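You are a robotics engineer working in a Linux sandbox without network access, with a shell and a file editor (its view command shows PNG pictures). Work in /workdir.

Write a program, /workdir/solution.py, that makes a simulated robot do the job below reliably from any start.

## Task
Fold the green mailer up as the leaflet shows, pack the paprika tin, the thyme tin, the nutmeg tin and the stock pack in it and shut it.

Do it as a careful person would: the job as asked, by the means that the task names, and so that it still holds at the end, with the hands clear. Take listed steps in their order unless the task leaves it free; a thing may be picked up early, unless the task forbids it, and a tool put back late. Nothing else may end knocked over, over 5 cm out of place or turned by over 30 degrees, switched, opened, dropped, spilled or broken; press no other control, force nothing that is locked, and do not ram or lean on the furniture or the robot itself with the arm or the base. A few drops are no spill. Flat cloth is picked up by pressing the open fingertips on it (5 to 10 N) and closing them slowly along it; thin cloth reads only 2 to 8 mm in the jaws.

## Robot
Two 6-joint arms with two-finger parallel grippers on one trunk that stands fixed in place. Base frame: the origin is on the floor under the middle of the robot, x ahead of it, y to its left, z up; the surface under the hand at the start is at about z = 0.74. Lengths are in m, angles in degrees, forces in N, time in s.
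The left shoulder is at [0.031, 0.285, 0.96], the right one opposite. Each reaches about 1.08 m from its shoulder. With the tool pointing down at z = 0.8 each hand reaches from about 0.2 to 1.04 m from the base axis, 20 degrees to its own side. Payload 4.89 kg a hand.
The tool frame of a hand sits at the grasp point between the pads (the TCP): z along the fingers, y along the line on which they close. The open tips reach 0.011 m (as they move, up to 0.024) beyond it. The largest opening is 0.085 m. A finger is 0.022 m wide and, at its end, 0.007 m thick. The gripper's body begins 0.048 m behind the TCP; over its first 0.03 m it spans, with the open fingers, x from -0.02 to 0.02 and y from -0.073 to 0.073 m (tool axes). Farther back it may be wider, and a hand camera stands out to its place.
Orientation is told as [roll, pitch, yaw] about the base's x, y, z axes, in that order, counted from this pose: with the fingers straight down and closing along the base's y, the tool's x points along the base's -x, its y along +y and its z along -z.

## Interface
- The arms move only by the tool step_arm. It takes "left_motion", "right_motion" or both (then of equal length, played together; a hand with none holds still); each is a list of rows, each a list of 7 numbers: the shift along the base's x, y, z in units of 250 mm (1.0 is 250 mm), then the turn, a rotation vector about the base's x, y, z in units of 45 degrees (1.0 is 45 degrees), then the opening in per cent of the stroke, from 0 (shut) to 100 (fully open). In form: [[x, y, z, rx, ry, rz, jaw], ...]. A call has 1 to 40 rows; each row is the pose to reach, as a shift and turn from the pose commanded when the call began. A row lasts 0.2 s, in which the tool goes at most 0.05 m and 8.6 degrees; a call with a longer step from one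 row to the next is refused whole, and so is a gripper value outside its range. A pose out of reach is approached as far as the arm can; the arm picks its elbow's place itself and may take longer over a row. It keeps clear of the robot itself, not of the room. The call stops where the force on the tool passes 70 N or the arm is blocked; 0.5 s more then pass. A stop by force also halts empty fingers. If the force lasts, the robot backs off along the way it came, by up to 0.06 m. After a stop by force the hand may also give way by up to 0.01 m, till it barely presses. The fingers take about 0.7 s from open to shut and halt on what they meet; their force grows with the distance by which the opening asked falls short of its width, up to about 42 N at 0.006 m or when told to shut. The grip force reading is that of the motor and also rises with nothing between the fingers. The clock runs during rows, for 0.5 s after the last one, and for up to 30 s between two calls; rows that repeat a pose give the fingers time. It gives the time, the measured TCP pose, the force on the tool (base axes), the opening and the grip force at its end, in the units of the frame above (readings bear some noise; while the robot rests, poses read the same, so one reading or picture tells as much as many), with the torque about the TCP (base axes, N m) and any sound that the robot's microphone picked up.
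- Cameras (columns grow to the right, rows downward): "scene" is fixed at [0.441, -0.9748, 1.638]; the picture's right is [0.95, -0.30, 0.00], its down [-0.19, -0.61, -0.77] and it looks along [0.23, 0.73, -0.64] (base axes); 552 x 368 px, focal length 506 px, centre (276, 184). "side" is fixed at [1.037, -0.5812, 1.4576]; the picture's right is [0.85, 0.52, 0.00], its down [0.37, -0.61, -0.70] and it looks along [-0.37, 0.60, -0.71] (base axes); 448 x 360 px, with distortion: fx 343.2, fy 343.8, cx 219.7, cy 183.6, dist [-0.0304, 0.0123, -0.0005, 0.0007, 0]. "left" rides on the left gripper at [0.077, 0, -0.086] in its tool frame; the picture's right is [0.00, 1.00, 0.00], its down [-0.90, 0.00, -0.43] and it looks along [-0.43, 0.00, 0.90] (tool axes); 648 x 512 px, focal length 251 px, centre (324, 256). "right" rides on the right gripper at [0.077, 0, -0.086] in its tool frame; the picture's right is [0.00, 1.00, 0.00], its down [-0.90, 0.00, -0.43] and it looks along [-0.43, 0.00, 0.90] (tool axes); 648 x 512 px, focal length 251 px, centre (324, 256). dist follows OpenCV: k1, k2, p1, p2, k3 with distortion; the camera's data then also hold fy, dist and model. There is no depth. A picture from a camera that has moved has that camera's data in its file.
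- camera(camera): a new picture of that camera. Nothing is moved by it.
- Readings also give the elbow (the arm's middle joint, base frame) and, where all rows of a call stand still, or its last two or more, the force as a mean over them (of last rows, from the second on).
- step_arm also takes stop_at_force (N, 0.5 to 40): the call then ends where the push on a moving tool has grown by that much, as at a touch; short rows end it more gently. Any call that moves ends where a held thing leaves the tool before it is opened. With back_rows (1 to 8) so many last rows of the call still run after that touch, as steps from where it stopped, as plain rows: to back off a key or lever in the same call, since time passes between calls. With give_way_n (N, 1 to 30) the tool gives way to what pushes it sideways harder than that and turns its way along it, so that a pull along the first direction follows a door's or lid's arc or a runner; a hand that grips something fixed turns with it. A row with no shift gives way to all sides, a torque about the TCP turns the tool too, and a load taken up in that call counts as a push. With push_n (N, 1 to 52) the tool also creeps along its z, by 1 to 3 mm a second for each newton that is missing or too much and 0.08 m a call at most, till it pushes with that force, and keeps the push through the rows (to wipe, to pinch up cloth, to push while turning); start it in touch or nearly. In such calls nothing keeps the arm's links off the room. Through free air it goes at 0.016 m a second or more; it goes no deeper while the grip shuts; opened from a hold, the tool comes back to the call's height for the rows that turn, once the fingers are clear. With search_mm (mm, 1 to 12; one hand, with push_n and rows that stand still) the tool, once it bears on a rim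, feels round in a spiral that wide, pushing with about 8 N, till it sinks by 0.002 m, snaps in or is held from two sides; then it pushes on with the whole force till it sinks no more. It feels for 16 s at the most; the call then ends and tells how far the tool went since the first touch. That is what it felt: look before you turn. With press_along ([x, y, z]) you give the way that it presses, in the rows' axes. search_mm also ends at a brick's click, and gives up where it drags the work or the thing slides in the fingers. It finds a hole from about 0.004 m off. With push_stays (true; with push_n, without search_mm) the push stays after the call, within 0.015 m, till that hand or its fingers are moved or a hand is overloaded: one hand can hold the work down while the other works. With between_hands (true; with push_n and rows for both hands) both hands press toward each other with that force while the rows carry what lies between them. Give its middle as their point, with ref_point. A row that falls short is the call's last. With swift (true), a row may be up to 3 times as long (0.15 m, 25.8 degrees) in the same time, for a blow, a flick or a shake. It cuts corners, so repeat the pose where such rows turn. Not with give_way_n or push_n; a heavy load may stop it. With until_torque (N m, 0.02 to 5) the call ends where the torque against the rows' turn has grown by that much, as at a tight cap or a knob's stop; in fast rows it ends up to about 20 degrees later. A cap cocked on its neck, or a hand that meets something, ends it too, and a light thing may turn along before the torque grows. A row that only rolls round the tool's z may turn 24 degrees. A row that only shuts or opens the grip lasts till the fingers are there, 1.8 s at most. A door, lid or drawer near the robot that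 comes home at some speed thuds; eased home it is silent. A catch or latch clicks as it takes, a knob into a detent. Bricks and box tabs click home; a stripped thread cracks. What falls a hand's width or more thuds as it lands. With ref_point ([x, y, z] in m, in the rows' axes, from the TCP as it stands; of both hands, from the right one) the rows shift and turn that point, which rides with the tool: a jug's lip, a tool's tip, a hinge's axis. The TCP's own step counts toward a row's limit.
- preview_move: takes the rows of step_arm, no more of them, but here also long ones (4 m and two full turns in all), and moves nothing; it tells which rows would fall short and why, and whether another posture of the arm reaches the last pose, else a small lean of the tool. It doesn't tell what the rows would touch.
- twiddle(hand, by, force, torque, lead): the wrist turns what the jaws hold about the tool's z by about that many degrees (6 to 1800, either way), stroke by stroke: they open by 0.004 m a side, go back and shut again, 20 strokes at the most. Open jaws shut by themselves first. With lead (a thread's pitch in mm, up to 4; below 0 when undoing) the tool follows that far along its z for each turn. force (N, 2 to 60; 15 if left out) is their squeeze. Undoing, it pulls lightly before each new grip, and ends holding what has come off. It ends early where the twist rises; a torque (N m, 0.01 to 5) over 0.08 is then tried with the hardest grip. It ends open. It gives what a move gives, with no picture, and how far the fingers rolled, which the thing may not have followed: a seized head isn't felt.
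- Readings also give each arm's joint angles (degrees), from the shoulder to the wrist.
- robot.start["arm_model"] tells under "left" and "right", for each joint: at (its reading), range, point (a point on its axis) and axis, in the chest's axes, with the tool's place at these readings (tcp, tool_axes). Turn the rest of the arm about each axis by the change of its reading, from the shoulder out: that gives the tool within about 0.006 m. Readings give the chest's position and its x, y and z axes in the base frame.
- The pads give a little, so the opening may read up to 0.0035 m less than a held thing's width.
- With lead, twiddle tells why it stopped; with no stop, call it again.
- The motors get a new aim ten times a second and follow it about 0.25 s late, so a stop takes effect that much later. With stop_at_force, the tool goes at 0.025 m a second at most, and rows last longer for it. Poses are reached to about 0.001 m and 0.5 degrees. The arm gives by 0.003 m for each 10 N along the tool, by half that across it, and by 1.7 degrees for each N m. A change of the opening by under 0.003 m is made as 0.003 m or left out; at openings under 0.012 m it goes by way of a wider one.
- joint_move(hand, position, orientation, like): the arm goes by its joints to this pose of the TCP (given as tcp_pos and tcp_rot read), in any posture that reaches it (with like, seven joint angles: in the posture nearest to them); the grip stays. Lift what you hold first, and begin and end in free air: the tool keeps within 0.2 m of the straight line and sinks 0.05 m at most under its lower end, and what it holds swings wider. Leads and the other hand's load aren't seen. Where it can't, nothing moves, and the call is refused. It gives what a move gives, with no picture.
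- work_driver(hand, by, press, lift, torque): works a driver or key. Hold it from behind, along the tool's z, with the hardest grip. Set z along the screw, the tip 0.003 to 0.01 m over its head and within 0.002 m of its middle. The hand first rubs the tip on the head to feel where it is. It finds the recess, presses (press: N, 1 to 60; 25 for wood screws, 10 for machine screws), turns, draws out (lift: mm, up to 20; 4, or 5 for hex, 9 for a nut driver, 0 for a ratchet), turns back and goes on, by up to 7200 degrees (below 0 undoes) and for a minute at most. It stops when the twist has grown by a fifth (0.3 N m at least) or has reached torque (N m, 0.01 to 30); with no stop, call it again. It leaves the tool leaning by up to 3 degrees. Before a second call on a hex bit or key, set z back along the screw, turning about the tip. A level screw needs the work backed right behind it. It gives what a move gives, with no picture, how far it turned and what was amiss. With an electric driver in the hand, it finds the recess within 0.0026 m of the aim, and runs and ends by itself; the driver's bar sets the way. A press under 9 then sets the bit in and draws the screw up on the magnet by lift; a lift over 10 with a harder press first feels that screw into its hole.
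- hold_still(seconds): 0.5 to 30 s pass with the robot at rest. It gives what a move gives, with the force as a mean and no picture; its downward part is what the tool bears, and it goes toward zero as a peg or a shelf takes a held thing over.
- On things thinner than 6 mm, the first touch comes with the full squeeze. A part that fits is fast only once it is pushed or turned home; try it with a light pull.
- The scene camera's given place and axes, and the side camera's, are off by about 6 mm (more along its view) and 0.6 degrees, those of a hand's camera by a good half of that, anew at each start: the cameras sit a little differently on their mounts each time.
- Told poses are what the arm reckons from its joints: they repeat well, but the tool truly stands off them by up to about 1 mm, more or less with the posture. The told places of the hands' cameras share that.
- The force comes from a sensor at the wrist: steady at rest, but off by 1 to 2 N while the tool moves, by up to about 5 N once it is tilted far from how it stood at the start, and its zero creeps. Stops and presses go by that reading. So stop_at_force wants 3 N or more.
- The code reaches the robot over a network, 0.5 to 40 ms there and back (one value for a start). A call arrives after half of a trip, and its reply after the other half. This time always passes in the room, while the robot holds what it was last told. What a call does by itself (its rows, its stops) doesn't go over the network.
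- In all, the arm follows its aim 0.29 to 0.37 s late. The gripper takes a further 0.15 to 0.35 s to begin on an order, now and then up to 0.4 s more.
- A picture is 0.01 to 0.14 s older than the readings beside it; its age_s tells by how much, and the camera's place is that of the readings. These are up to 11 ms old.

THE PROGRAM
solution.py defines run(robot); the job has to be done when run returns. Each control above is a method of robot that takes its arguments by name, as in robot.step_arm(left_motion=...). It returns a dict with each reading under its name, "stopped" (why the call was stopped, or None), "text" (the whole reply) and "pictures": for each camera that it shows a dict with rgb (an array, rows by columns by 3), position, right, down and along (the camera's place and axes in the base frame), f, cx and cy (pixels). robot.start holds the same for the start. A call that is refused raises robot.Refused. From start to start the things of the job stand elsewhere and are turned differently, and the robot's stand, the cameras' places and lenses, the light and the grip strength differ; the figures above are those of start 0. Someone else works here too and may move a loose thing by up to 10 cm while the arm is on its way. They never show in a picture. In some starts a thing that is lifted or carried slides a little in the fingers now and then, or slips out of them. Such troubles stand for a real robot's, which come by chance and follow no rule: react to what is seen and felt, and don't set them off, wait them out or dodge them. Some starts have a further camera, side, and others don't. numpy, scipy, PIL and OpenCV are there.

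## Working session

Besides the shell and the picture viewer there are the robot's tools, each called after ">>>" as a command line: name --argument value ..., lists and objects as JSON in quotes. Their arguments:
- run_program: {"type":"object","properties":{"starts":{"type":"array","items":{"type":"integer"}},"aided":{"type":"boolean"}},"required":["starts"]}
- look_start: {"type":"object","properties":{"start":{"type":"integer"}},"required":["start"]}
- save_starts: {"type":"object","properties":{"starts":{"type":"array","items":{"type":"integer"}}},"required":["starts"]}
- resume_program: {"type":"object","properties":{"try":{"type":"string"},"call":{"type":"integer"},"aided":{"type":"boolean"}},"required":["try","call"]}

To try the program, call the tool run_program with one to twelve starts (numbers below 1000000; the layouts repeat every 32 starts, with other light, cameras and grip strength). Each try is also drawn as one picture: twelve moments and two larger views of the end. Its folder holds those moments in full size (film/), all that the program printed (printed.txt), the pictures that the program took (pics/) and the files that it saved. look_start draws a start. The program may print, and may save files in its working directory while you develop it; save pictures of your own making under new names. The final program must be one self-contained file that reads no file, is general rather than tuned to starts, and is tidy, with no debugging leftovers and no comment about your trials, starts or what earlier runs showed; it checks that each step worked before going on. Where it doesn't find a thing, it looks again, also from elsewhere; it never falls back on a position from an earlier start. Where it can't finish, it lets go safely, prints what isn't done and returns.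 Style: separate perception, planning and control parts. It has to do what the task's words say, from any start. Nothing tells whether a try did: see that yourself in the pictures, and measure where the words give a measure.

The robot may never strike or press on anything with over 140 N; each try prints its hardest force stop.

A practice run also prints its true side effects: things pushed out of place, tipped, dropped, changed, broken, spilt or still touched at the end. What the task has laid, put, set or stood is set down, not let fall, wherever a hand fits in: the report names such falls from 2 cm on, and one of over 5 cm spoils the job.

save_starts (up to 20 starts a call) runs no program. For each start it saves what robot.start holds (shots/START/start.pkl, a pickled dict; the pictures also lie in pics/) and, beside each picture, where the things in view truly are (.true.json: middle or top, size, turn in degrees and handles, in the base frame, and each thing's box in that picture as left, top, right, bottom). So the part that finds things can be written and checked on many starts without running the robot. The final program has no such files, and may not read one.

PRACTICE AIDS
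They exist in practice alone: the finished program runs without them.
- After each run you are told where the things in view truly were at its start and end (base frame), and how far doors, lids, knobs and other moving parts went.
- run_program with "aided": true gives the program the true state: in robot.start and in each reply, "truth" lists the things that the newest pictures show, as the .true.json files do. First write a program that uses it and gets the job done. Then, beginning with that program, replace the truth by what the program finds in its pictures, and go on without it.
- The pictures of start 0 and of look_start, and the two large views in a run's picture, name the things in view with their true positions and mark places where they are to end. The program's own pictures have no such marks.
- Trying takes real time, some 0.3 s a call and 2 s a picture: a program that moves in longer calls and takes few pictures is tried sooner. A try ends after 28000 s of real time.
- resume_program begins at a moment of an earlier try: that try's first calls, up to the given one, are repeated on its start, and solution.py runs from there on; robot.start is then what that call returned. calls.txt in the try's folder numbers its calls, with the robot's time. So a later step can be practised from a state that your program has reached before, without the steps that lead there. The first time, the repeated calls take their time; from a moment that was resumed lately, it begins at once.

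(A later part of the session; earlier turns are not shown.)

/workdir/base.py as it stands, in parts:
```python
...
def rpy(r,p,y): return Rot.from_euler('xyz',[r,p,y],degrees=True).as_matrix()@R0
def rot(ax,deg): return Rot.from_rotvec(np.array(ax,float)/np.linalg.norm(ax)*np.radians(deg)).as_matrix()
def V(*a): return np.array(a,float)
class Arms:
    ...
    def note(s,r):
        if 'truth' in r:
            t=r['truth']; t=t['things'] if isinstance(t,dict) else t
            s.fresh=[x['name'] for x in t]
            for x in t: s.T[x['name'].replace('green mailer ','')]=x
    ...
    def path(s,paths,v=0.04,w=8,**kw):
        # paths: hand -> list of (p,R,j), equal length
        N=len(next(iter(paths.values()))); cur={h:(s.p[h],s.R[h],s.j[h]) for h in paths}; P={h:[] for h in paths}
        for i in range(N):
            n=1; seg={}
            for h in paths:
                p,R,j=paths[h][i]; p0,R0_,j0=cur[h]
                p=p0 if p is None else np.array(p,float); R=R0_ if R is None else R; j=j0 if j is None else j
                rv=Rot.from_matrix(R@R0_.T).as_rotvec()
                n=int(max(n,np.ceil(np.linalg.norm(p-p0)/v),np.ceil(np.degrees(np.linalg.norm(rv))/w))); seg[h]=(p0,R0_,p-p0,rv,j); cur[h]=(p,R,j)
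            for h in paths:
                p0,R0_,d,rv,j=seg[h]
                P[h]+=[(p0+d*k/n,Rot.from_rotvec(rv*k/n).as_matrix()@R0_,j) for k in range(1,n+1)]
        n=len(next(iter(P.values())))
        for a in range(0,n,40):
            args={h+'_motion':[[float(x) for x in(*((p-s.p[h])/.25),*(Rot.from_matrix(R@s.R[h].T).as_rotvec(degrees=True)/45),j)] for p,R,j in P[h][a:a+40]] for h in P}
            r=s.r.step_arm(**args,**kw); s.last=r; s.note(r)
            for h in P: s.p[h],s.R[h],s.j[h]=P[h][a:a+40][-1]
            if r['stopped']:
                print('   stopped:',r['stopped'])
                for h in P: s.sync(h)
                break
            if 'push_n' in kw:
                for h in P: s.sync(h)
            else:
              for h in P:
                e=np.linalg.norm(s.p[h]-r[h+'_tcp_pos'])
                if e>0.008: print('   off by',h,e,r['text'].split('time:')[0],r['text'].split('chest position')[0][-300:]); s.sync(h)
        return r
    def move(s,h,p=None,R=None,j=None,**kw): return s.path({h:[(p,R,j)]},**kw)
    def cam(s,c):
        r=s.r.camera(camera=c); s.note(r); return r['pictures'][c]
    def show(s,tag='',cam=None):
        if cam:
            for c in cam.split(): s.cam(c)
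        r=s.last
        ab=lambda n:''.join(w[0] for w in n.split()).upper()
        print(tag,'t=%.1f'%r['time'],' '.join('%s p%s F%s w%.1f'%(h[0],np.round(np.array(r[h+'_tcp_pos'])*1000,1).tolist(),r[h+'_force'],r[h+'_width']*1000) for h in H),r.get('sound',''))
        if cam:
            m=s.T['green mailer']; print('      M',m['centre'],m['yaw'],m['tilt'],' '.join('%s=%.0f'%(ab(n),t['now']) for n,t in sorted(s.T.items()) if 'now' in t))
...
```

```bash
cd /workdir; head -c 3800 runs/004_start26/printed.txt; ls runs/004_start26/pics
cat > mont.py <<'E'
import sys,cv2,glob,numpy as np
# usage: mont.py run out cols scale name...
run=glob.glob('runs/%03d_*'%int(sys.argv[1]))[0]; cols=int(sys.argv[2]); sc=float(sys.argv[3]); ims=[]
fs=[]
for n in sys.argv[4:]:
    crop=None
    if ':' in n: n,crop=n.split(':'); crop=[int(x) for x in crop.split(',')]
    fs+=[(f,crop) for f in sorted(glob.glob(f'{run}/pics/{n}*.png') if not n.startswith('film') else glob.glob(f'{run}/{n}*.png'))]
for f,crop in fs:
    im=cv2.imread(f)
    if crop: im=im[crop[1]:crop[3],crop[0]:crop[2]]
    im=cv2.resize(im,None,fx=sc,fy=sc,interpolation=cv2.INTER_CUBIC if sc>1 else cv2.INTER_AREA)
    im=(255*(im/255.)**0.75).astype('u1')
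    cv2.putText(im,f.split('/')[-1][:-4],(3,14),0,.5,(0,0,255),1); ims.append(im)
h=max(i.shape[0] for i in ims); w=max(i.shape[1] for i in ims)
ims=[np.pad(i,((0,h-i.shape[0]),(0,w-i.shape[1]),(0,0))) for i in ims]
while len(ims)%cols: ims.append(ims[0]*0)
cv2.imwrite('pics/m.png',np.vstack([np.hstack(ims[i:i+cols]) for i in range(0,len(ims),cols)]))
E
python3 mont.py 4 2 1.2 '0[01][1-9]_side' '010_right' '01[1-3]_right'
```

```text
above t=2.5 l p[676.3, 9.2, 839.5] F[0.0, 0.9, 0.0] w0.0 r p[681.1, -276.3, 839.8] F[-0.7, 0.6, 0.2] w0.0 
   stopped: stopped in row 1 (left hand): the force on the tool changed by as much as was asked; the commanded pose now lies on the row's line, as far along as the tool got
time: 5.1
left_tcp_pos: [0.6765, 0.009, 0.7668]
left_tcp_rot: [-15.0, 0.1, 0.8]
left_force: [0.3, 0.7, 1.4]
left_ft_torque: [-0.08, 0.03, 0.0]
left_width: 0.0
left_gripper_force: 30.4
left_joint angles: [18.6, 45.9, 0.0, 86.4, 137.3, 75.8, 20.0]
left_elbow: [0.347, 0.3161, 1.2559]
right_tcp_pos: [0.6811, -0.2763, 0.8398]
right_tcp_rot: [-0.1, 0.1, 1.0]
right_force: [-0.4, 0.1, -0.1]
right_ft_torque: [-0.02, -0.05, 0.0]
right_width: 0.0
right_gripper_force: 30.3
right_joint angles: [0.9, 30.6, 0.0, 97.8, 128.4, 90.1, -0.1]
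right_elbow: [0.276, -0.41, 1.3262]
left joints allow a turn about the tool's z of: [190.0, -150.0]
chest position: [0.0001, -0.0001, 0.9599]
chest axes: [[1.0, 0.0, 0.0], [0.0, 1.0, 0.0], [0.0, 0.0, 1.0]]
stopped in row 1 (left hand): the force on the tool changed by as much as was asked; the commanded pose now lies on the row's line, as far along as the tool got dict_keys(['stopped', 'text', 'time', 'left_tcp_pos', 'left_tcp_rot', 'left_force', 'left_ft_torque', 'left_width', 'left_gripper_force', 'left_joint angles', 'left_elbow', 'right_tcp_pos', 'right_tcp_rot', 'right_force', 'right_ft_torque', 'right_width', 'right_gripper_force', 'right_joint angles', 'right_elbow', "left joints allow a turn about the tool's z of", 'chest position', 'chest axes', 'stopped in row 1 (left hand)', 'truth', 'pictures'])
ltouch t=5.1 l p[676.5, 9.0, 766.8] F[0.3, 0.7, 1.4] w0.0 r p[681.1, -276.3, 839.8] F[-0.4, 0.1, -0.1] w0.0 
lpush t=6.0 l p[676.5, 8.5, 766.1] F[-0.4, 3.6, 7.4] w0.0 r p[681.0, -276.3, 840.0] F[-0.6, 0.1, 0.1] w0.0 
   stopped: stopped in row 1 (right hand): the force on the tool changed by as much as was asked; the commanded pose now lies on the row's line, as far along as the tool got
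rtouch t=8.7 l p[676.6, 8.0, 765.9] F[-1.6, 5.0, 12.2] w0.0 r p[680.7, -276.0, 763.5] F[0.1, 0.3, 1.0] w0.0 
      M [0.678, -0.032, 0.741] -89.0 0 BW=-0 FW=0 LBE=0 LFE=0 LIW=-0 LOW=0 LWT=-0 RFE=0 RIW=-0 ROW=0 RWT=-0
up t=9.6 l p[676.6, 8.0, 766.0] F[-0.4, 2.9, 10.8] w0.0 r p[680.7, -276.0, 763.9] F[0.3, 0.3, 0.2] w0.0 
   stopped: stopped in row 1 (right hand): the force on the tool changed by as much as was asked; the commanded pose now lies on the row's line, as far along as the tool got
edge t=11.2 l p[676.8, 8.0, 765.9] F[-1.1, 4.3, 11.8] w0.0 r p[681.0, -259.9, 766.1] F[0.0, 2.9, 4.7] w0.0 
      M [0.678, -0.032, 0.741] -89.0 0 BW=0 FW=0 LBE=0 LFE=0 LIW=-0 LOW=0 LWT=-0 RFE=0 RIW=-0 ROW=0 RWT=-0
[228.9349   0.0045  26.1   ]
lift t=12.1 l p[676.8, 8.0, 766.0] F[0.3, 2.7, 10.3] w0.0 r p[680.8, -261.1, 765.9] F[0.4, -0.6, 1.0] w0.0 
[('green mailer right inner wall', -0.0), ('green mailer right wall top', -0.0), ('green mailer right outer wall', 0.0)]
lift t=12.1 l p[676.8, 8.0, 766.0] F[0.3, 2.7, 10.3] w0.0 r p[680.8, -261.1, 765.9] F[0.4, -0.6, 1.0] w0.0 
      M [0.678, -0.032, 0.741] -89.0 0 BW=0 FW=0 LBE=0 LFE=0 LIW=-0 LOW=0 LWT=-0 RFE=0 RIW=-0 ROW=0 RWT=-0
lift t=13.2 l p[676.8, 8.0, 765.9] F[-0.8, 3.2, 12.2] w0.0 r p[681.0, -260.3, 769.4] F[-0.3, -0.3, 0.0] w0.0 
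[('green mailer right inner wall', -0.0), ('green mailer right wall top', -0.0), ('green mailer right outer wall', 0.0)]
lift t=13.2 l p[676.8, 8.0, 765.9] F[-0.8, 3.2, 12.2] w0.0 r p[681.0, -260.3, 769.4] F[-0.3, -0.3, 0.0] w0.0 
      M [0.678, -0.032, 0.741] -89.0 0 BW=0 FW=0 LBE=0 LFE=0 LIW=-0 LOW=0 LWT=-0 RFE=0 RIW=-0 ROW=0 RWT=-0
lift t=14.3 l p[676.8, 8.0, 765.9] F[-0.7, 3.0, 12.1] w0.0 r p[680.8, -260.3, 772.6] F[0.2, 0.8, -0.5] w0.0 
[('green mailer right inner wall', -0.0),000_left.json
000_left.png
000_right.json
000_right.png
000_scene.json
000_scene.png
000_side.json
000_side.png
008_right.json
008_right.png
009_side.json
009_side.png
013_right.json
013_right.png
015_right.json
015_right.png
017_right.json
017_right.png
019_right.json
019_right.png
021_right.json
021_right.png
024_right.json
024_right.png
025_side.json
025_side.png
```

View /workdir/pics/m.png

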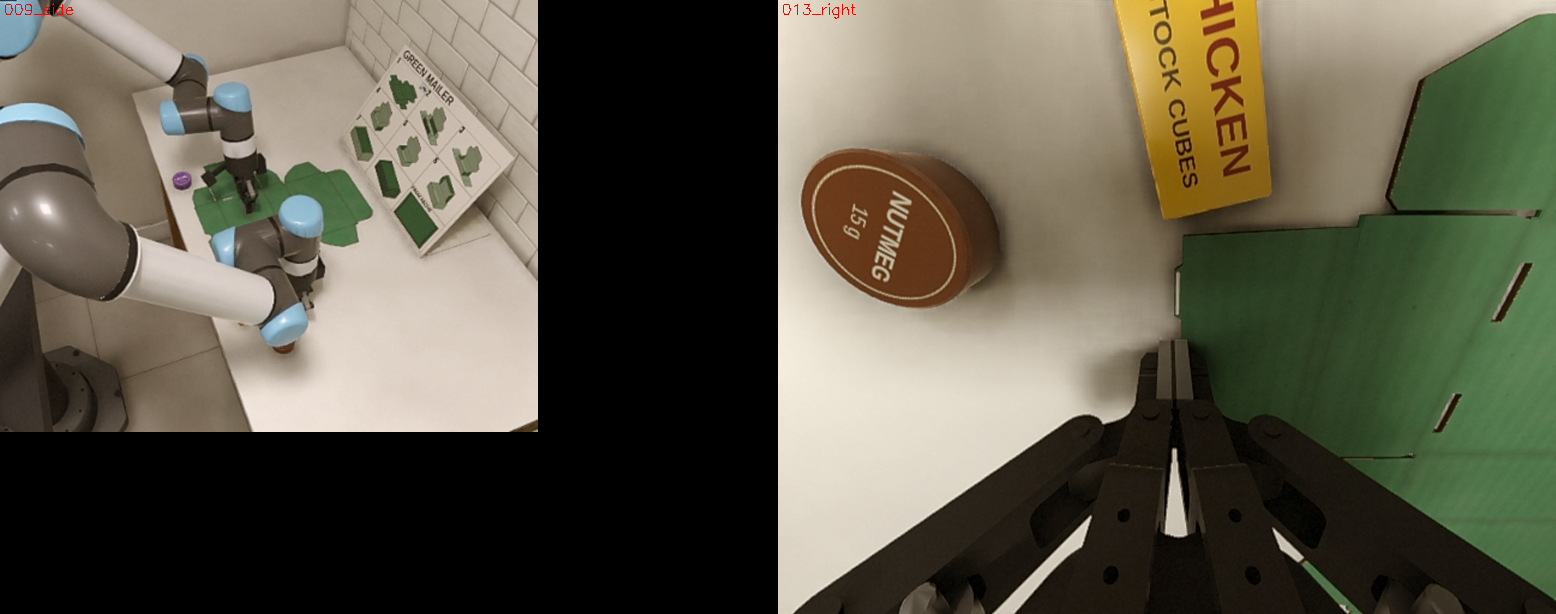

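```bash
cd /workdir; python3 - <<'E'
s=open('base.py').read()
s=s.replace("print('   stopped:',r['stopped'])","print('   stopped:',r['stopped'][:70])")
s=s[:s.index("    def show(")]+'''    def show(s,tag='',cam=None,parts=None):
        if cam:
            for c in cam.split(): s.cam(c)
        r=s.last
        ab=lambda n:''.join(w[0] for w in n.split()).upper()
        loc=lambda p:np.round(s.M.T@(np.array(p)-s.c)*1000,1).tolist()
        m=s.T['green mailer']
        print(tag,'t%.0f'%r['time'],' '.join('%s%s F%s w%.0f'%(h[0],loc(r[h+'_tcp_pos']),np.round(s.M.T@r[h+'_force'],1).tolist(),r[h+'_width']*1000) for h in H).replace(', ',','),[k for k in r if 'sound' in k or 'hear' in k or 'micro' in k] and r['text'][-100:] or '',
          'M',str(loc(m['centre'])).replace(', ',','),m['yaw'],m['tilt'],' '.join('%s=%.0f%s'%(ab(n),t['now'],'' if 'green mailer '+n in s.fresh else '?') for n,t in sorted(s.T.items()) if 'now' in t and abs(t['now'])>.5))
    def frame(s):
        m=s.T['green mailer']; a=m['yaw']; s.c=V(*m['centre'][:2],0.74); s.M=rot([0,0,1],a)
        return s.c,s.M
'''
open('base.py','w').write(s)
E
cat base.py > solution.py; cat >> solution.py <<'E'
def run(robot):
    A=Arms(robot)
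    c,M=A.frame(); W=lambda x,y,z:c+M@V(x,y,z)/1000
    yaw=A.T['green mailer']['yaw']+90
    RL=rpy(-15,0,yaw); RR=rpy(8,0,yaw)
    tip=V(0,-0.0425,0.011)   # inner edge of outer (right) finger
    T=lambda x,y,z:W(x,y,z)-RR@tip
    A.path({'left':[(W(-40,0,100),RL,0)],'right':[(T(235,0,80),RR,100)]})
    A.path({'left':[(W(-40,0,32),RL,0)],'right':[(T(235,0,6),RR,100)]})
    r=A.move('left',W(-40,0,10),stop_at_force=4,v=0.002)
    r=A.move('left',push_n=12,push_stays=True); A.show('lpush')
    r=A.move('right',T(235,0,-5),stop_at_force=3,v=0.001); A.show('rtouch','right')
    q=M.T@(A.p['right']+RR@tip-c)*1000; print(q)
    z0=q[2]+0.5
    for x in (228,226,225,224.5,224):
        A.move('right',T(x,0,z0),v=0.002); A.show('edge %.1f'%x)
    A.cam('right')
    for dz,dx in((3,0.3),(6,.8),(10,1.5),(20,4),(30,9)):
        A.move('right',T(224-dx,0,z0+dz),v=0.003); A.show('lift')
    A.cam('right')
E
```

```text
(no output)
```

>>> run_program --starts '[26]' --aided true

```text
start 26: the program ran to its end; ended at 20 s after 18 calls; force stops 0; side effects: spice box is still touched; picture: runs/005_start26/film.png
truly, at the start (base frame, m): green mailer middle [0.677, -0.031, 0.741], turned -89.0 degrees; paprika tin middle [0.725, 0.327, 0.75], turned 27.0 degrees; green mailer inside top [0.681, -0.031, 0.743], turned -89.0 degrees; thyme tin middle [0.554, 0.154, 0.75], turned 4.0 degrees; nutmeg tin middle [0.627, -0.347, 0.75], turned -33.0 degrees; stock pack middle [0.586, -0.257, 0.749], turned 14.0 degrees; green mailer left front ear middle [0.588, 0.093, 0.741], turned to -0.0 degrees (shut 90.0, open 0.0); green mailer left inner wall middle [0.674, 0.166, 0.741], turned to 0.0 degrees (shut 90.0, open 0.0); green mailer left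 wall top middle [0.674, 0.134, 0.741], turned to 0.0 degrees (shut 90.0, open 0.0); green mailer left outer wall middle [0.675, 0.101, 0.741], turned to -0.0 degrees (shut 90.0, open 0.0); green mailer front wall middle [0.589, -0.033, 0.741], turned to 0.0 degrees (shut 90.0, open 0.0); green mailer right front ear middle [0.593, -0.159, 0.741], turned to -0.0 degrees (shut 90.0, open 0.0); green mailer left back ear middle [0.762, 0.096, 0.741], turned to 0.0 degrees (shut 90.0, open 0.0); green mailer right inner wall middle [0.681, -0.228, 0.741], turned to 0.0 degrees (shut 90.0, open 0.0); green mailer right wall top middle [0.68, -0.196, 0.741], turned to 0.0 degrees (shut 90.0, open 0.0); green mailer right outer wall middle [0.679, -0.164, 0.741], turned to -0.0 degrees (shut 90.0, open 0.0)
truly, at the end (base frame, m): green mailer middle [0.678, -0.032, 0.741], turned -89.0 degrees; paprika tin middle [0.725, 0.327, 0.75], turned 27.0 degrees; green mailer inside top [0.682, -0.032, 0.743], turned -89.0 degrees; thyme tin middle [0.554, 0.154, 0.75], turned 4.0 degrees; nutmeg tin middle [0.627, -0.347, 0.75], turned -33.0 degrees; stock pack middle [0.586, -0.257, 0.749], turned 14.0 degrees; green mailer right wall top middle [0.681, -0.197, 0.742], turned to -0.0 degrees (shut 90.0, open 0.0); green mailer right inner wall middle [0.681, -0.228, 0.742], turned to -0.0 degrees (shut 90.0, open 0.0); green mailer right outer wall middle [0.68, -0.164, 0.742], turned to 0.0 degrees (shut 90.0, open 0.0); green mailer left outer wall middle [0.675, 0.101, 0.742], turned to 0.0 degrees (shut 90.0, open 0.0); green mailer front wall middle [0.59, -0.033, 0.742], turned to 0.0 degrees (shut 90.0, open 0.0); green mailer back wall middle [0.766, -0.03, 0.741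], turned to 0.0 degrees (shut 90.0, open 0.0); green mailer right front ear middle [0.593, -0.159, 0.742], turned to 0.0 degrees (shut 90.0, open 0.0); green mailer right back ear middle [0.767, -0.156, 0.742], turned to 0.0 degrees (shut 90.0, open 0.0); green mailer left front ear middle [0.589, 0.093, 0.742], turned to 0.0 degrees (shut 90.0, open 0.0); green mailer left back ear middle [0.762, 0.096, 0.742], turned to 0.0 degrees (shut 90.0, open 0.0)
truly, parts that move: green mailer left front ear turns from 90 (shut) to 0 (open) degrees: -0 at the start, -0 to -0 on the way, 0 at the end; green mailer left inner wall turns from 90 (shut) to 0 (open) degrees: 0 at the start, 0 to 0 on the way, 0 at the end; green mailer left wall top turns from 90 (shut) to 0 (open) degrees: 0 at the start, 0 to 0 on the way, 0 at the end; green mailer left outer wall turns from 90 (shut) to 0 (open) degrees: -0 at the start, -0 to -0 on the way, 0 at the end; green mailer front wall turns from 90 (shut) to 0 (open) degrees: 0 at the start, 0 to 0 on the way, 0 at the end; green mailer right front ear turns from 90 (shut) to 0 (open) degrees: -0 at the start, -0 to -0 on the way, 0 at the end; green mailer left back ear turns from 90 (shut) to 0 (open) degrees: 0 at the start, 0 to 0 on the way, 0 at the end; green mailer right inner wall turns from 90 (shut) to 0 (open) degrees: 0 at the start, 0 to 0 on the way, -0 at the end
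   stopped: stopped in row 6 (left hand): the force on the tool changed by as much
lpush t6 l[-39.6,0.4,26.2] F[-3.1,-1.7,7.8] w0 r[194.2,-0.2,23.3] F[-0.4,0.0,-0.9] w85  M [0.0,1.0,1.0] -89.0 0 
   stopped: stopped in row 10 (right hand): the force on the tool changed by as mu
rtouch t8 l[-39.3,0.4,26.1] F[-4.3,-1.1,10.4] w0 r[194.4,-0.1,17.0] F[-0.0,-0.4,-0.9] w85  M [1.0,1.0,1.0] -89.0 0 
[234.9835  -0.0933   0.1922]
edge 228.0 t10 l[-39.3,0.4,26.1] F[-4.1,-1.1,10.3] w0 r[187.5,-0.2,17.7] F[0.5,0.4,-0.6] w85  M [1.0,1.0,1.0] -89.0 0 
edge 226.0 t11 l[-39.3,0.4,26.1] F[-4.3,-1.0,10.5] w0 r[185.1,-0.2,17.9] F[0.5,0.5,-0.8] w85  M [1.0,1.0,1.0] -89.0 0 
edge 225.0 t12 l[-39.3,0.5,26.1] F[-4.4,-0.7,10.3] w0 r[183.8,-0.0,17.0] F[1.0,-0.1,-0.8] w85  M [1.0,1.0,1.0] -89.0 0 
edge 224.5 t13 l[-39.3,0.5,26.1] F[-4.1,-1.1,10.3] w0 r[184.1,-0.2,17.3] F[0.9,-0.2,-1.3] w85  M [1.0,1.0,1.0] -89.0 0 
edge 224.0 t14 l[-39.3,0.5,26.1] F[-4.0,-0.9,10.4] w0 r[184.1,-0.3,17.3] F[0.8,-0.3,-0.9] w85  M [1.0,1.0,1.0] -89.0 0 
lift t15 l[-39.3,0.5,26.1] F[-4.0,-1.0,10.3] w0 r[182.7,-0.4,20.7] F[0.4,-0.7,-1.2] w85  M [1.0,1.0,1.0] -89.0 0 
lift t16 l[-39.3,0.5,26.1] F[-4.1,-0.9,10.1] w0 r[182.7,-0.8,23.9] F[0.1,-0.1,-1.3] w85  M [1.0,1.0,1.0] -89.0 0 
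lift t17 l[-39.3,0.5,26.1] F[-3.9,-1.1,10.2] w0 r[182.3,0.0,27.2] F[0.3,-0.5,-1.0] w85  M [1.0,1.0,1.0] -89.0 0 
lift t18 l[-39.2,0.5,26.1] F[-4.1,-1.3,10.2] w0 r[179.6,0.1,37.7] F[0.2,0.1,-1.6] w85  M [1.0,1.0,1.0] -89.0 0 
lift t20 l[-39.2,0.5,26.1] F[-4.6,-1.3,10.8] w0 r[174.4,0.1,47.7] F[-0.5,0.4,-0.8] w85  M [1.0,1.0,1.0] -89.0 0
```

```bash
cd /workdir; ls runs/005*/pics | grep png; python3 mont.py 5 3 2.6 '00[1-9]_right:120,220,360,400' '0[1-9]?_right:120,220,360,400'
```

```text
000_left.png
000_right.png
000_scene.png
000_side.png
007_right.png
014_right.png
021_right.png
```

View /workdir/pics/m.png

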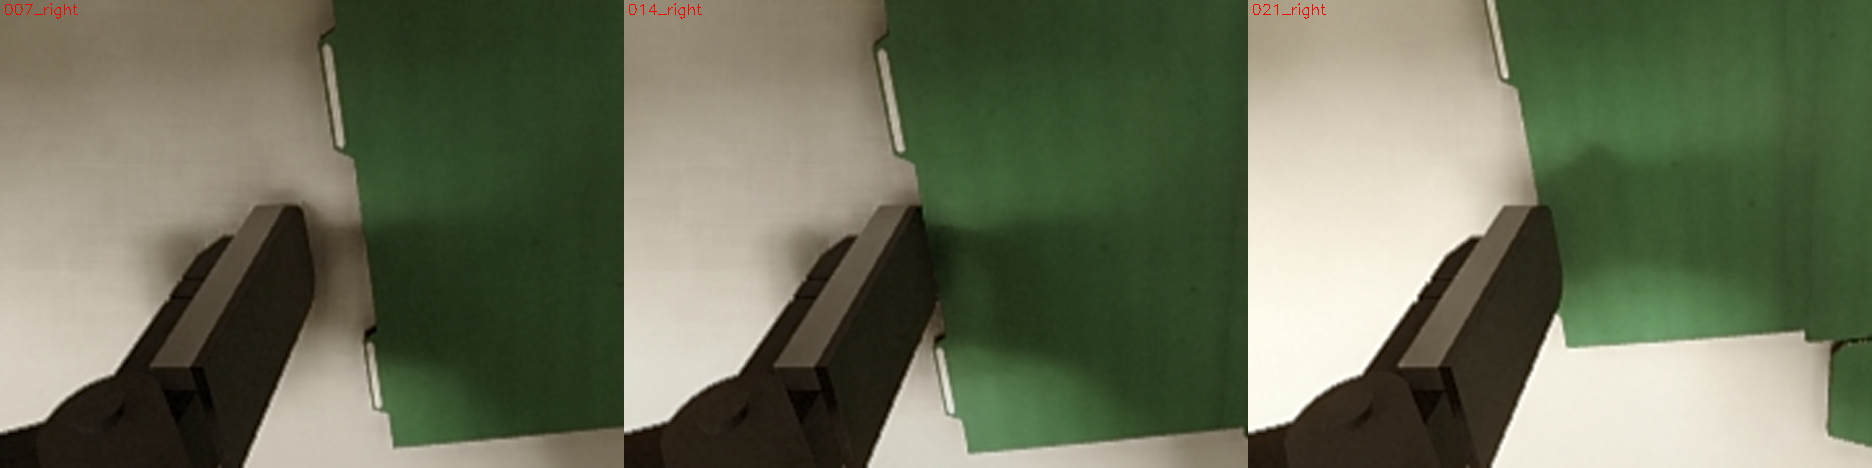

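```bash
cd /workdir; cat base.py > solution.py; cat >> solution.py <<'E'
def run(robot):
    A=Arms(robot)
    c,M=A.frame(); W=lambda x,y,z:c+M@V(x,y,z)/1000
    yaw=A.T['green mailer']['yaw']+90
    RL=rpy(-15,0,yaw); RR=rpy(8,0,yaw)
    tip=V(0,-0.0425,0.011)   # inner edge of outer (right) finger
    T=lambda x,y,z:W(x,y,z)-RR@tip
    A.path({'left':[(W(-40,0,100),RL,0)],'right':[(T(235,0,80),RR,100)]})
    A.path({'left':[(W(-40,0,32),RL,0)]})
    r=A.move('left',W(-40,0,10),stop_at_force=4,v=0.002)
    r=A.move('left',push_n=18,push_stays=True); A.show('lpush')
    for tilt in (30,15,5):
        RR=rpy(tilt,0,yaw)
        A.move('right',T(240,0,12),RR)
        r=A.move('right',T(236,0,-5),stop_at_force=3,v=0.001); A.show('rtouch %d'%tilt,'right')
        q=M.T@(A.p['right']+RR@tip-c)*1000; print(q)
        z0=q[2]+0.3
        for x in (226,224,223,222,221,220,219):
            r=A.move('right',T(x,0,z0),v=0.002); A.show('edge %.1f'%x)
            if (M.T@r['right_force'])[0]>4.5: break
        A.cam('right')
        for dz,dx in((3,0.3),(6,.8),(10,1.5),(20,4)):
            A.move('right',T(x-dx,0,z0+dz),v=0.003); A.show('lift')
        A.cam('right')
        if A.T['right outer wall']['now']+A.T['right inner wall']['now']+A.T['right wall top']['now']>4: break
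E
```

```text
(no output)
```

>>> run_program --starts '[26]' --aided true

```text
start 26: the program ran to its end; ended at 52 s after 48 calls; force stops 0; side effects: spice box is still touched; spice box right inner is still touched; picture: runs/006_start26/film.png
truly, at the start (base frame, m): green mailer middle [0.677, -0.031, 0.741], turned -89.0 degrees; paprika tin middle [0.725, 0.327, 0.75], turned 27.0 degrees; green mailer inside top [0.681, -0.031, 0.743], turned -89.0 degrees; thyme tin middle [0.554, 0.154, 0.75], turned 4.0 degrees; nutmeg tin middle [0.627, -0.347, 0.75], turned -33.0 degrees; stock pack middle [0.586, -0.257, 0.749], turned 14.0 degrees; green mailer left front ear middle [0.588, 0.093, 0.741], turned to -0.0 degrees (shut 90.0, open 0.0); green mailer left inner wall middle [0.674, 0.166, 0.741], turned to 0.0 degrees (shut 90.0, open 0.0); green mailer left wall top middle [0.674, 0.134, 0.741], turned to 0.0 degrees (shut 90.0, open 0.0); green mailer left outer wall middle [0.675, 0.101, 0.741], turned to -0.0 degrees (shut 90.0, open 0.0); green mailer front wall middle [0.589, -0.033, 0.741], turned to 0.0 degrees (shut 90.0, open 0.0); green mailer right front ear middle [0.593, -0.159, 0.741], turned to -0.0 degrees (shut 90.0, open 0.0); green mailer left back ear middle [0.762, 0.096, 0.741], turned to 0.0 degrees (shut 90.0, open 0.0); green mailer right inner wall middle [0.681, -0.228, 0.741], turned to 0.0 degrees (shut 90.0, open 0.0); green mailer right wall top middle [0.68, -0.196, 0.741], turned to 0.0 degrees (shut 90.0, open 0.0); green mailer right outer wall middle [0.679, -0.164, 0.741], turned to -0.0 degrees (shut 90.0, open 0.0)
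truly, at the end (base frame, m): green mailer middle [0.678, -0.031, 0.741], turned -89.0 degrees; paprika tin middle [0.725, 0.327, 0.75], turned 27.0 degrees; green mailer inside top [0.682, -0.031, 0.743], turned -89.0 degrees; thyme tin middle [0.554, 0.154, 0.75], turned 4.0 degrees; nutmeg tin middle [0.627, -0.347, 0.75], turned -33.0 degrees; stock pack middle [0.586, -0.257, 0.749], turned 14.0 degrees; green mailer right inner wall middle [0.682, -0.226, 0.753], turned to 8.9 degrees (shut 90.0, open 0.0); green mailer right wall top middle [0.681, -0.196, 0.743], turned to 9.0 degrees (shut 90.0, open 0.0); green mailer right outer wall middle [0.681, -0.164, 0.742], turned to 1.3 degrees (shut 90.0, open 0.0); green mailer left outer wall middle [0.676, 0.101, 0.742], turned to 0.0 degrees (shut 90.0, open 0.0); green mailer front wall middle [0.59, -0.033, 0.742], turned to 0.0 degrees (shut 90.0, open 0.0); green mailer back wall middle [0.766, -0.029, 0.741], turned to 0.0 degrees (shut 90.0, open 0.0); green mailer right front ear middle [0.594, -0.159, 0.742], turned to 0.0 degrees (shut 90.0, open 0.0); green mailer right back ear middle [0.767, -0.155, 0.742], turned to 0.0 degrees (shut 90.0, open 0.0); green mailer left back ear middle [0.762, 0.097, 0.742], turned to 0.0 degrees (shut 90.0, open 0.0); green mailer left front ear middle [0.589, 0.093, 0.742], turned to 0.0 degrees (shut 90.0, open 0.0)
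truly, parts that move: green mailer left front ear turns from 90 (shut) to 0 (open) degrees: -0 at the start, -0 to -0 on the way, 0 at the end; green mailer left inner wall turns from 90 (shut) to 0 (open) degrees: 0 at the start, 0 to 0 on the way, 0 at the end; green mailer left wall top turns from 90 (shut) to 0 (open) degrees: 0 at the start, 0 to 0 on the way, -0 at the end; green mailer left outer wall turns from 90 (shut) to 0 (open) degrees: -0 at the start, -0 to -0 on the way, 0 at the end; green mailer front wall turns from 90 (shut) to 0 (open) degrees: 0 at the start, 0 to 0 on the way, 0 at the end; green mailer right front ear turns from 90 (shut) to 0 (open) degrees: -0 at the start, -0 to -0 on the way, 0 at the end; green mailer left back ear turns from 90 (shut) to 0 (open) degrees: 0 at the start, 0 to 0 on the way, 0 at the end; green mailer right inner wall turns from 90 (shut) to 0 (open) degrees: 0 at the start, 0 to 8.9 on the way, 8.9 at the end
8.8,0.7,25.8] F[-4.6,-2.2,16.2] w0 r[199.0,0.4,22.4] F[0.3,-0.0,-1.3] w85  M [1.0,1.0,1.0] -89.0 0 
[237.2426   0.4264   0.775 ]
edge 226.0 t29 l[-38.8,0.7,25.8] F[-4.8,-2.0,16.2] w0 r[188.2,0.5,22.6] F[1.0,-0.2,-0.9] w85  M [1.0,1.0,1.0] -89.0 0 
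edge 224.0 t30 l[-38.8,0.7,25.8] F[-4.8,-2.4,16.6] w0 r[185.9,0.8,22.7] F[1.0,0.7,-1.2] w85  M [1.0,1.0,1.0] -89.0 0 
edge 223.0 t31 l[-38.8,0.7,25.8] F[-4.8,-2.2,16.2] w0 r[185.5,0.6,23.2] F[3.3,-0.5,-1.1] w85  M [1.0,1.0,1.0] -89.0 0 
edge 222.0 t32 l[-38.8,0.7,25.8] F[-5.0,-2.4,16.4] w0 r[185.4,0.6,22.7] F[4.3,-0.6,-0.4] w85  M [1.0,1.0,1.0] -89.0 0 
edge 221.0 t32 l[-38.8,0.7,25.8] F[-5.0,-2.1,16.2] w0 r[185.4,0.4,22.8] F[6.4,-0.0,-1.1] w85  M [1.0,1.0,1.0] -89.0 0 
lift t34 l[-38.8,0.8,25.8] F[-4.4,-2.2,16.4] w0 r[183.0,0.3,25.5] F[0.5,0.6,-1.0] w85  M [1.0,1.0,1.0] -89.0 0 
lift t35 l[-38.8,0.8,25.8] F[-4.7,-2.1,16.3] w0 r[182.4,0.4,27.8] F[0.6,0.4,-1.6] w85  M [1.0,1.0,1.0] -89.0 0 
lift t36 l[-38.8,0.8,25.8] F[-4.9,-1.9,16.2] w0 r[182.1,0.9,32.4] F[0.7,-0.2,-1.6] w85  M [1.0,1.0,1.0] -89.0 0 
lift t37 l[-38.8,0.8,25.8] F[-4.7,-2.2,16.7] w0 r[179.0,0.6,42.5] F[0.7,0.2,-1.3] w85  M [1.0,1.0,1.0] -89.0 0 
   stopped: stopped in row 16 (right hand): the force on the tool changed by as mu
rtouch 5 t42 l[-38.7,0.8,25.8] F[-4.6,-1.7,16.3] w0 r[195.6,-0.0,14.8] F[0.1,-0.2,-0.7] w85  M [1.0,1.0,1.0] -89.0 0 
[237.0091  -0.0142   0.1377]
edge 226.0 t44 l[-38.7,0.8,25.8] F[-4.4,-1.6,16.2] w0 r[185.3,0.2,14.8] F[0.3,-0.3,-0.6] w85  M [1.0,1.0,1.0] -89.0 0 
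edge 224.0 t45 l[-38.7,0.8,25.8] F[-4.7,-1.9,16.5] w0 r[183.8,0.2,14.9] F[0.1,0.2,-0.9] w85  M [1.0,1.0,1.0] -89.0 0 
edge 223.0 t46 l[-38.7,0.8,25.8] F[-4.5,-2.0,16.3] w0 r[183.1,0.6,15.3] F[2.9,0.0,-1.1] w85  M [1.0,1.0,1.0] -89.0 0 
edge 222.0 t47 l[-38.7,0.8,25.8] F[-4.6,-1.8,16.4] w0 r[183.0,0.4,14.7] F[4.3,-0.4,-0.5] w85  M [1.0,1.0,1.0] -89.0 0 
edge 221.0 t48 l[-38.7,0.8,25.8] F[-4.8,-1.9,16.5] w0 r[182.9,0.4,14.9] F[6.7,0.9,-0.9] w85  M [1.0,1.0,1.0] -89.0 0 
lift t49 l[-38.7,0.8,25.8] F[-4.7,-1.7,16.3] w0 r[182.8,0.4,17.2] F[6.8,0.2,-0.7] w85  M [1.0,1.0,1.0] -89.0 0 RIW=1 RWT=1
lift t50 l[-38.9,0.9,25.8] F[-5.1,-1.7,16.4] w0 r[181.9,0.8,21.2] F[6.8,-0.5,-1.0] w86  M [0.0,1.0,1.0] -89.0 0 RIW=3 RWT=3
lift t51 l[-38.9,0.9,25.8] F[-5.0,-1.7,16.1] w0 r[181.0,0.9,25.6] F[7.3,-1.1,-0.6] w86  M [0.0,1.0,1.0] -89.0 0 RIW=5 ROW=1 RWT=5
lift t52 l[-39.0,0.9,25.8] F[-5.3,-1.5,16.3] w0 r[178.5,1.3,35.3] F[7.4,-1.7,0.2] w86  M [0.0,1.0,1.0] -89.0 0 RIW=9 ROW=1 RWT=9
```

```bash
cd /workdir; cat >> base.py <<'E'
import builtins
_log=open('log.txt','w')
def print(*a): builtins.print(*a,file=_log,flush=True)
def tool(zdir,ydir):
    z=V(*zdir); z/=np.linalg.norm(z); y=V(*ydir); y=y-z*(y@z); y/=np.linalg.norm(y)
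    return np.stack([np.cross(y,z),y,z],1)
E
cat base.py > solution.py; cat >> solution.py <<'E'
def run(robot):
    A=Arms(robot)
    c,M=A.frame(); W=lambda x,y,z:c+M@V(x,y,z)/1000
    yaw=A.T['green mailer']['yaw']+90
    RL=rpy(-25,0,yaw)
    A.path({'left':[(W(-70,20,100),RL,0)]})
    A.path({'left':[(W(-70,20,30),RL,0)]})
    r=A.move('left',W(-70,20,10),stop_at_force=4,v=0.002)
    r=A.move('left',push_n=18,push_stays=True); A.show('lpush')
    ori=lambda t:M@rot([1,0,0],t)@tool([0,0,-1],[0,-1,0])
    tip=V(0,0.0425,0.011)
    def T(y,z,t=0): return (W(60,y,z)-ori(t)@tip,ori(t),100)
    A.move('right',*T(-127,100)); A.move('right',*T(-127,5,2))
    r=A.move('right',*T(-127,-5,2),stop_at_force=3,v=0.001); A.show('rtouch','right')
    z0=(M.T@(A.p['right']+ori(2)@tip-c)*1000)[2]+.2; print(z0)
    for y in (-118,-116,-115,-114,-113,-112,-111):
        r=A.move('right',*T(y,z0,2),v=0.002); A.show('edge %.1f'%y)
        if (M.T@r['right_force'])[1]<-4.5: break
    rad=-59-y
    arc=lambda a,r=rad,t=2:T(-59-r*np.cos(np.radians(a)),z0+r*np.sin(np.radians(a)),t)
    for a0 in (0,10,20,30):
        A.path({'right':[arc(a0+a) for a in (2.5,5,7.5,10)]}); A.show('arc %d'%(a0+10))
    A.move('right',*T(-130,z0+40,2)); A.show('free','right')
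    A.move('right',*T(-130,8,0)); A.show('low')
    def push(a,r=45):  # tip on the outer face
        a=np.radians(a); return T(-59-r*np.cos(a)-1.5*np.sin(a),1.5+r*np.sin(a)-1.5*np.cos(a),np.clip(90-np.degrees(a),0,20))
    prev=20
    for a in (60,90,105,120,140,160):
        A.path({'right':[push(b) for b in np.linspace(prev,a,10)]}); A.show('push %d'%a)
        A.path({'right':[push(b) for b in np.linspace(a,max(20,a-75),8)]}); A.show('released'); prev=max(20,a-75)
        if a in(90,160):
            r=robot.hold_still(seconds=15); A.note(r); A.last=r; A.show('waited','right')
E
```

```text
(no output)
```

>>> run_program --starts '[26]' --aided true

```text
start 26: the program ran to its end; ended at 89 s after 36 calls; force stops 0; side effects: spice box is still touched; picture: runs/007_start26/film.png
truly, at the start (base frame, m): green mailer middle [0.677, -0.031, 0.741], turned -89.0 degrees; paprika tin middle [0.725, 0.327, 0.75], turned 27.0 degrees; green mailer inside top [0.681, -0.031, 0.743], turned -89.0 degrees; thyme tin middle [0.554, 0.154, 0.75], turned 4.0 degrees; nutmeg tin middle [0.627, -0.347, 0.75], turned -33.0 degrees; stock pack middle [0.586, -0.257, 0.749], turned 14.0 degrees; green mailer left front ear middle [0.588, 0.093, 0.741], turned to -0.0 degrees (shut 90.0, open 0.0); green mailer left inner wall middle [0.674, 0.166, 0.741], turned to 0.0 degrees (shut 90.0, open 0.0); green mailer left wall top middle [0.674, 0.134, 0.741], turned to 0.0 degrees (shut 90.0, open 0.0); green mailer left outer wall middle [0.675, 0.101, 0.741], turned to -0.0 degrees (shut 90.0, open 0.0); green mailer front wall middle [0.589, -0.033, 0.741], turned to 0.0 degrees (shut 90.0, open 0.0); green mailer right front ear middle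 [0.593, -0.159, 0.741], turned to -0.0 degrees (shut 90.0, open 0.0); green mailer left back ear middle [0.762, 0.096, 0.741], turned to 0.0 degrees (shut 90.0, open 0.0); green mailer right inner wall middle [0.681, -0.228, 0.741], turned to 0.0 degrees (shut 90.0, open 0.0); green mailer right wall top middle [0.68, -0.196, 0.741], turned to 0.0 degrees (shut 90.0, open 0.0); green mailer right outer wall middle [0.679, -0.164, 0.741], turned to -0.0 degrees (shut 90.0, open 0.0)
truly, at the end (base frame, m): green mailer middle [0.679, -0.035, 0.741], turned -88.0 degrees; paprika tin middle [0.725, 0.327, 0.75], turned 27.0 degrees; green mailer inside top [0.683, -0.034, 0.743], turned -88.0 degrees; thyme tin middle [0.554, 0.154, 0.75], turned 4.0 degrees; nutmeg tin middle [0.627, -0.347, 0.75], turned -33.0 degrees; stock pack middle [0.586, -0.257, 0.749], turned 14.0 degrees; green mailer left outer wall middle [0.675, 0.098, 0.742], turned to 0.0 degrees (shut 90.0, open 0.0); green mailer left back ear middle [0.762, 0.094, 0.742], turned to 0.0 degrees (shut 90.0, open 0.0); green mailer right outer wall middle [0.683, -0.167, 0.741], turned to -0.0 degrees (shut 90.0, open 0.0); green mailer back wall middle [0.767, -0.032, 0.741], turned to 0.0 degrees (shut 90.0, open 0.0); green mailer left wall top middle [0.675, 0.13, 0.742], turned to -0.0 degrees (shut 90.0, open 0.0); green mailer front wall middle [0.591, -0.037, 0.742], turned to 1.0 degrees (shut 90.0, open 0.0); green mailer right front ear middle [0.596, -0.163, 0.742], turned to 0.0 degrees (shut 90.0, open 0.0); green mailer left front ear middle [0.589, 0.089, 0.742], turned to -0.0 degrees (shut 90.0, open 0.0); green mailer right wall top middle [0.684, -0.199, 0.741], turned to 0.0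 degrees (shut 90.0, open 0.0); green mailer left inner wall middle [0.674, 0.162, 0.742], turned to -0.0 degrees (shut 90.0, open 0.0)
truly, parts that move: green mailer left front ear turns from 90 (shut) to 0 (open) degrees: -0 at the start, -0 to -0 on the way, -0 at the end; green mailer left inner wall turns from 90 (shut) to 0 (open) degrees: 0 at the start, 0 to 0 on the way, -0 at the end; green mailer left wall top turns from 90 (shut) to 0 (open) degrees: 0 at the start, 0 to 0 on the way, -0 at the end; green mailer left outer wall turns from 90 (shut) to 0 (open) degrees: -0 at the start, -0 to -0 on the way, 0 at the end; green mailer front wall turns from 90 (shut) to 0 (open) degrees: 0 at the start, 0 to 1 on the way, 1 at the end; green mailer right front ear turns from 90 (shut) to 0 (open) degrees: -0 at the start, -0 to -0 on the way, 0 at the end; green mailer left back ear turns from 90 (shut) to 0 (open) degrees: 0 at the start, 0 to 0 on the way, 0 at the end; green mailer right inner wall turns from 90 (shut) to 0 (open) degrees: 0 at the start, 0 to 0 on the way, 0 at the end
```

```bash
cd /workdir; cat $(ls -d runs/* | tail -1)/log.txt | sed 's/l\[.*\] w0 r/r/'
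```

```text
   stopped: stopped in row 5 (left hand): the force on the tool changed by as much
lpush t6 r[233.2,-189.0,319.1] F[-0.2,0.1,0.0] w85  M [1.0,1.0,1.0] -89.0 0 
   stopped: stopped in row 9 (right hand): the force on the tool changed by as muc
rtouch t13 r[59.9,-85.1,12.3] F[0.6,-0.0,-0.2] w85  M [2.0,1.0,1.0] -89.0 0 
0.023472292933668204
edge -118.0 t14 r[60.0,-76.3,12.7] F[-0.7,-0.3,-0.2] w85  M [2.0,1.0,1.0] -89.0 0 
edge -116.0 t15 r[59.9,-74.0,12.4] F[-0.5,-0.7,-0.1] w85  M [2.0,1.0,1.0] -89.0 0 
edge -115.0 t16 r[60.2,-73.4,12.2] F[-0.4,-1.6,-0.5] w85  M [2.0,1.0,1.0] -89.0 0 
edge -114.0 t17 r[60.8,-72.9,12.4] F[0.2,-2.5,-0.2] w85  M [3.0,0.9,1.0] -89.0 0 
edge -113.0 t18 r[60.8,-72.6,12.4] F[2.7,-5.0,-0.1] w85  M [3.0,1.9,1.0] -89.0 0 
arc 10 t19 r[59.6,-69.9,21.6] F[-0.2,0.0,-0.6] w85  M [3.0,1.9,1.0] -88.0 0 FW=1
arc 20 t21 r[60.4,-67.9,30.7] F[0.0,0.6,-0.3] w85  M [3.0,1.9,1.0] -88.0 0 FW=1
arc 30 t22 r[60.5,-64.1,39.0] F[0.3,0.1,-1.1] w85  M [3.0,1.9,1.0] -88.0 0 FW=1
arc 40 t24 r[60.2,-58.8,47.1] F[0.1,-0.5,-0.8] w85  M [3.0,1.9,1.0] -88.0 0 FW=1
free t24 r[60.2,-88.2,52.4] F[0.2,0.3,-0.5] w85  M [3.0,1.9,1.0] -88.0 0 FW=1
low t25 r[60.0,-87.9,19.2] F[-0.3,0.4,0.4] w85  M [3.0,1.9,1.0] -88.0 0 FW=1
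push 60 t28 r[60.7,-46.9,64.6] F[1.9,-0.3,-0.3] w85  M [3.0,1.9,1.0] -88.0 0 FW=1
released t31 r[60.5,-65.7,39.7] F[1.5,0.6,-0.4] w85  M [3.0,1.9,1.0] -88.0 0 FW=1
push 90 t33 r[60.2,-18.0,57.7] F[-0.1,0.4,-0.1] w85  M [3.0,1.9,1.0] -88.0 0 FW=1
released t36 r[60.1,-65.8,40.2] F[1.8,0.9,-0.1] w85  M [3.0,1.9,1.0] -88.0 0 FW=1
waited t52 r[60.1,-65.6,40.4] F[1.9,1.2,0.3] w85  M [3.0,1.9,1.0] -88.0 0 FW=1
push 105 t54 r[60.2,-6.7,56.7] F[-0.3,-0.5,-0.1] w85  M [3.0,1.9,1.0] -88.0 0 FW=1
released t57 r[60.6,-63.0,47.2] F[1.9,0.7,-0.2] w85  M [3.0,1.9,1.0] -88.0 0 FW=1
push 120 t60 r[60.5,4.7,51.4] F[-0.4,-0.4,0.0] w85  M [3.0,1.9,1.0] -88.0 0 FW=1
released t62 r[60.4,-55.7,57.1] F[2.6,0.5,-0.5] w85  M [3.0,1.9,1.0] -88.0 0 FW=1
push 140 t65 r[60.2,16.9,42.2] F[-0.1,0.2,-0.2] w85  M [3.0,1.9,1.0] -88.0 0 FW=1
released t68 r[59.9,-43.5,65.9] F[2.4,0.2,-0.6] w85  M [3.0,1.9,1.0] -88.0 0 FW=1
push 160 t71 r[60.5,25.4,29.2] F[-0.9,-0.5,-0.1] w85  M [3.0,1.9,1.0] -88.0 0 FW=1
released t74 r[60.6,-22.7,60.0] F[-0.1,0.5,-0.1] w85  M [3.0,1.9,1.0] -88.0 0 FW=1
waited t89 r[60.6,-22.7,60.1] F[-0.1,0.6,-0.4] w85  M [4.0,1.9,1.0] -88.0 0 FW=1
```

```bash
cd /workdir; head -12 runs/006*/printed.txt | cut -c1-150; cat base.py > solution.py; cat >> solution.py <<'E'
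def run(robot):
    A=Arms(robot)
    c,M=A.frame(); W=lambda x,y,z:c+M@V(x,y,z)/1000
    yaw=A.T['green mailer']['yaw']+90
    # tip shape
    for ax,t in((0,0),(0,15),(0,30),(0,45),(1,-15),(1,-30),(1,-45)):
        R=rpy(t*(ax==0),t*(ax==1),0); p=V(0.8,-0.33,0.74)-R@V(0,0,0.024)
        A.move('right',p+V(0,0,0.05),R,0); A.move('right',p+V(0,0,0.012))
        r=A.move('right',p+V(0,0,-0.004),stop_at_force=3,v=0.0007)
        Rm=rpy(*r['right_tcp_rot']); print(ax,t,'tip centre height',(r['right_tcp_pos']+Rm@V(0,0,0.024))[2]*1000-740,r['right_force'])
    A.move('right',V(0.6,-0.35,0.9),rpy(0,0,0))
    RL=rpy(0,0,yaw)
    A.path({'left':[(W(0,110,100),RL,100)]})
    A.path({'left':[(W(0,100,20),RL,100)]})
    r=A.move('left',W(0,100,5),stop_at_force=4,v=0.002)
    r=A.move('left',A.p['left']-V(0,0,0.005)); A.show('lpush')
    ori=lambda t:M@rot([1,0,0],t)@tool([0,0,-1],[0,-1,0])
    tip=V(0,0.0425,0.011)
    def T(y,z,t=0): return (W(30,y,z)-ori(t)@tip,ori(t),100)
    A.move('right',*T(-127,100)); A.move('right',*T(-127,5,2))
    r=A.move('right',*T(-127,-5,2),stop_at_force=3,v=0.001); A.show('rtouch','right side')
    z0=(M.T@(A.p['right']+ori(2)@tip-c)*1000)[2]+.2; print(z0)
    for y in (-118,-116,-115,-114,-113,-112,-111):
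        r=A.move('right',*T(y,z0,2),v=0.002); A.show('edge %.1f'%y)
        if (M.T@r['right_force'])[1]<-5.5: break
    rad=-59-y
    arc=lambda a,r=rad,t=2:T(-59-r*np.cos(np.radians(a)),z0+r*np.sin(np.radians(a)),t)
    for a0 in (0,10,20,30):
        A.path({'right':[arc(a0+a) for a in (2.5,5,7.5,10)]}); A.show('arc %d'%(a0+10))
    A.move('right',*T(-130,z0+40,2)); A.show('free','right')
E
```

```text
   stopped: stopped in row 6 (left hand): the force on the tool changed by as much
lpush t6 l[-39.2,0.5,26.1] F[-4.3,-1.3,10.0] w0 r[194.4,-0.6,96.8] F[-0.3,-1.2,-0.5] w85  M [1.0,1.0,1.0] -89.0 0 
   stopped: stopped in row 13 (right hand): the force on the tool changed by as mu
rtouch 30 t10 l[-39.0,0.6,25.8] F[-5.4,-2.8,16.5] w0 r[206.0,-1.4,33.2] F[0.6,0.5,-1.8] w85  M [1.0,1.0,1.0] -89.0 0 
[237.3131  -1.3955   2.4237]
edge 226.0 t12 l[-39.0,0.6,25.8] F[-5.3,-2.9,16.4] w0 r[194.8,0.6,33.5] F[1.1,-0.5,-2.5] w85  M [1.0,1.0,1.0] -89.0 0 
edge 224.0 t13 l[-39.0,0.6,25.8] F[-5.2,-2.6,16.4] w0 r[192.6,0.8,33.1] F[1.3,-1.0,-1.1] w85  M [1.0,1.0,1.0] -89.0 0 
edge 223.0 t14 l[-39.0,0.6,25.8] F[-5.1,-2.6,16.6] w0 r[192.6,0.8,33.1] F[0.9,-0.6,-1.2] w85  M [1.0,1.0,1.0] -89.0 0 
edge 222.0 t15 l[-38.9,0.6,25.8] F[-5.3,-2.6,16.4] w0 r[191.3,0.9,34.2] F[2.0,-0.6,-0.6] w85  M [1.0,1.0,1.0] -89.0 0 
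edge 221.0 t16 l[-38.9,0.6,25.8] F[-5.0,-2.4,16.4] w0 r[190.3,1.0,34.3] F[2.6,-0.6,0.1] w85  M [1.0,1.0,1.0] -89.0 0 
edge 220.0 t17 l[-38.9,0.6,25.8] F[-4.9,-2.5,16.4] w0 r[189.7,1.1,34.7] F[3.0,0.6,0.9] w86  M [1.0,1.0,1.0] -89.0 0 
edge 219.0 t18 l[-38.9,0.6,25.8] F[-5.1,-2.4,16.3] w0 r[189.0,1.4,34.9] F[3.3,-1.6,2.1] w86  M [1.0,1.0,1.0] -89.0 0 
```

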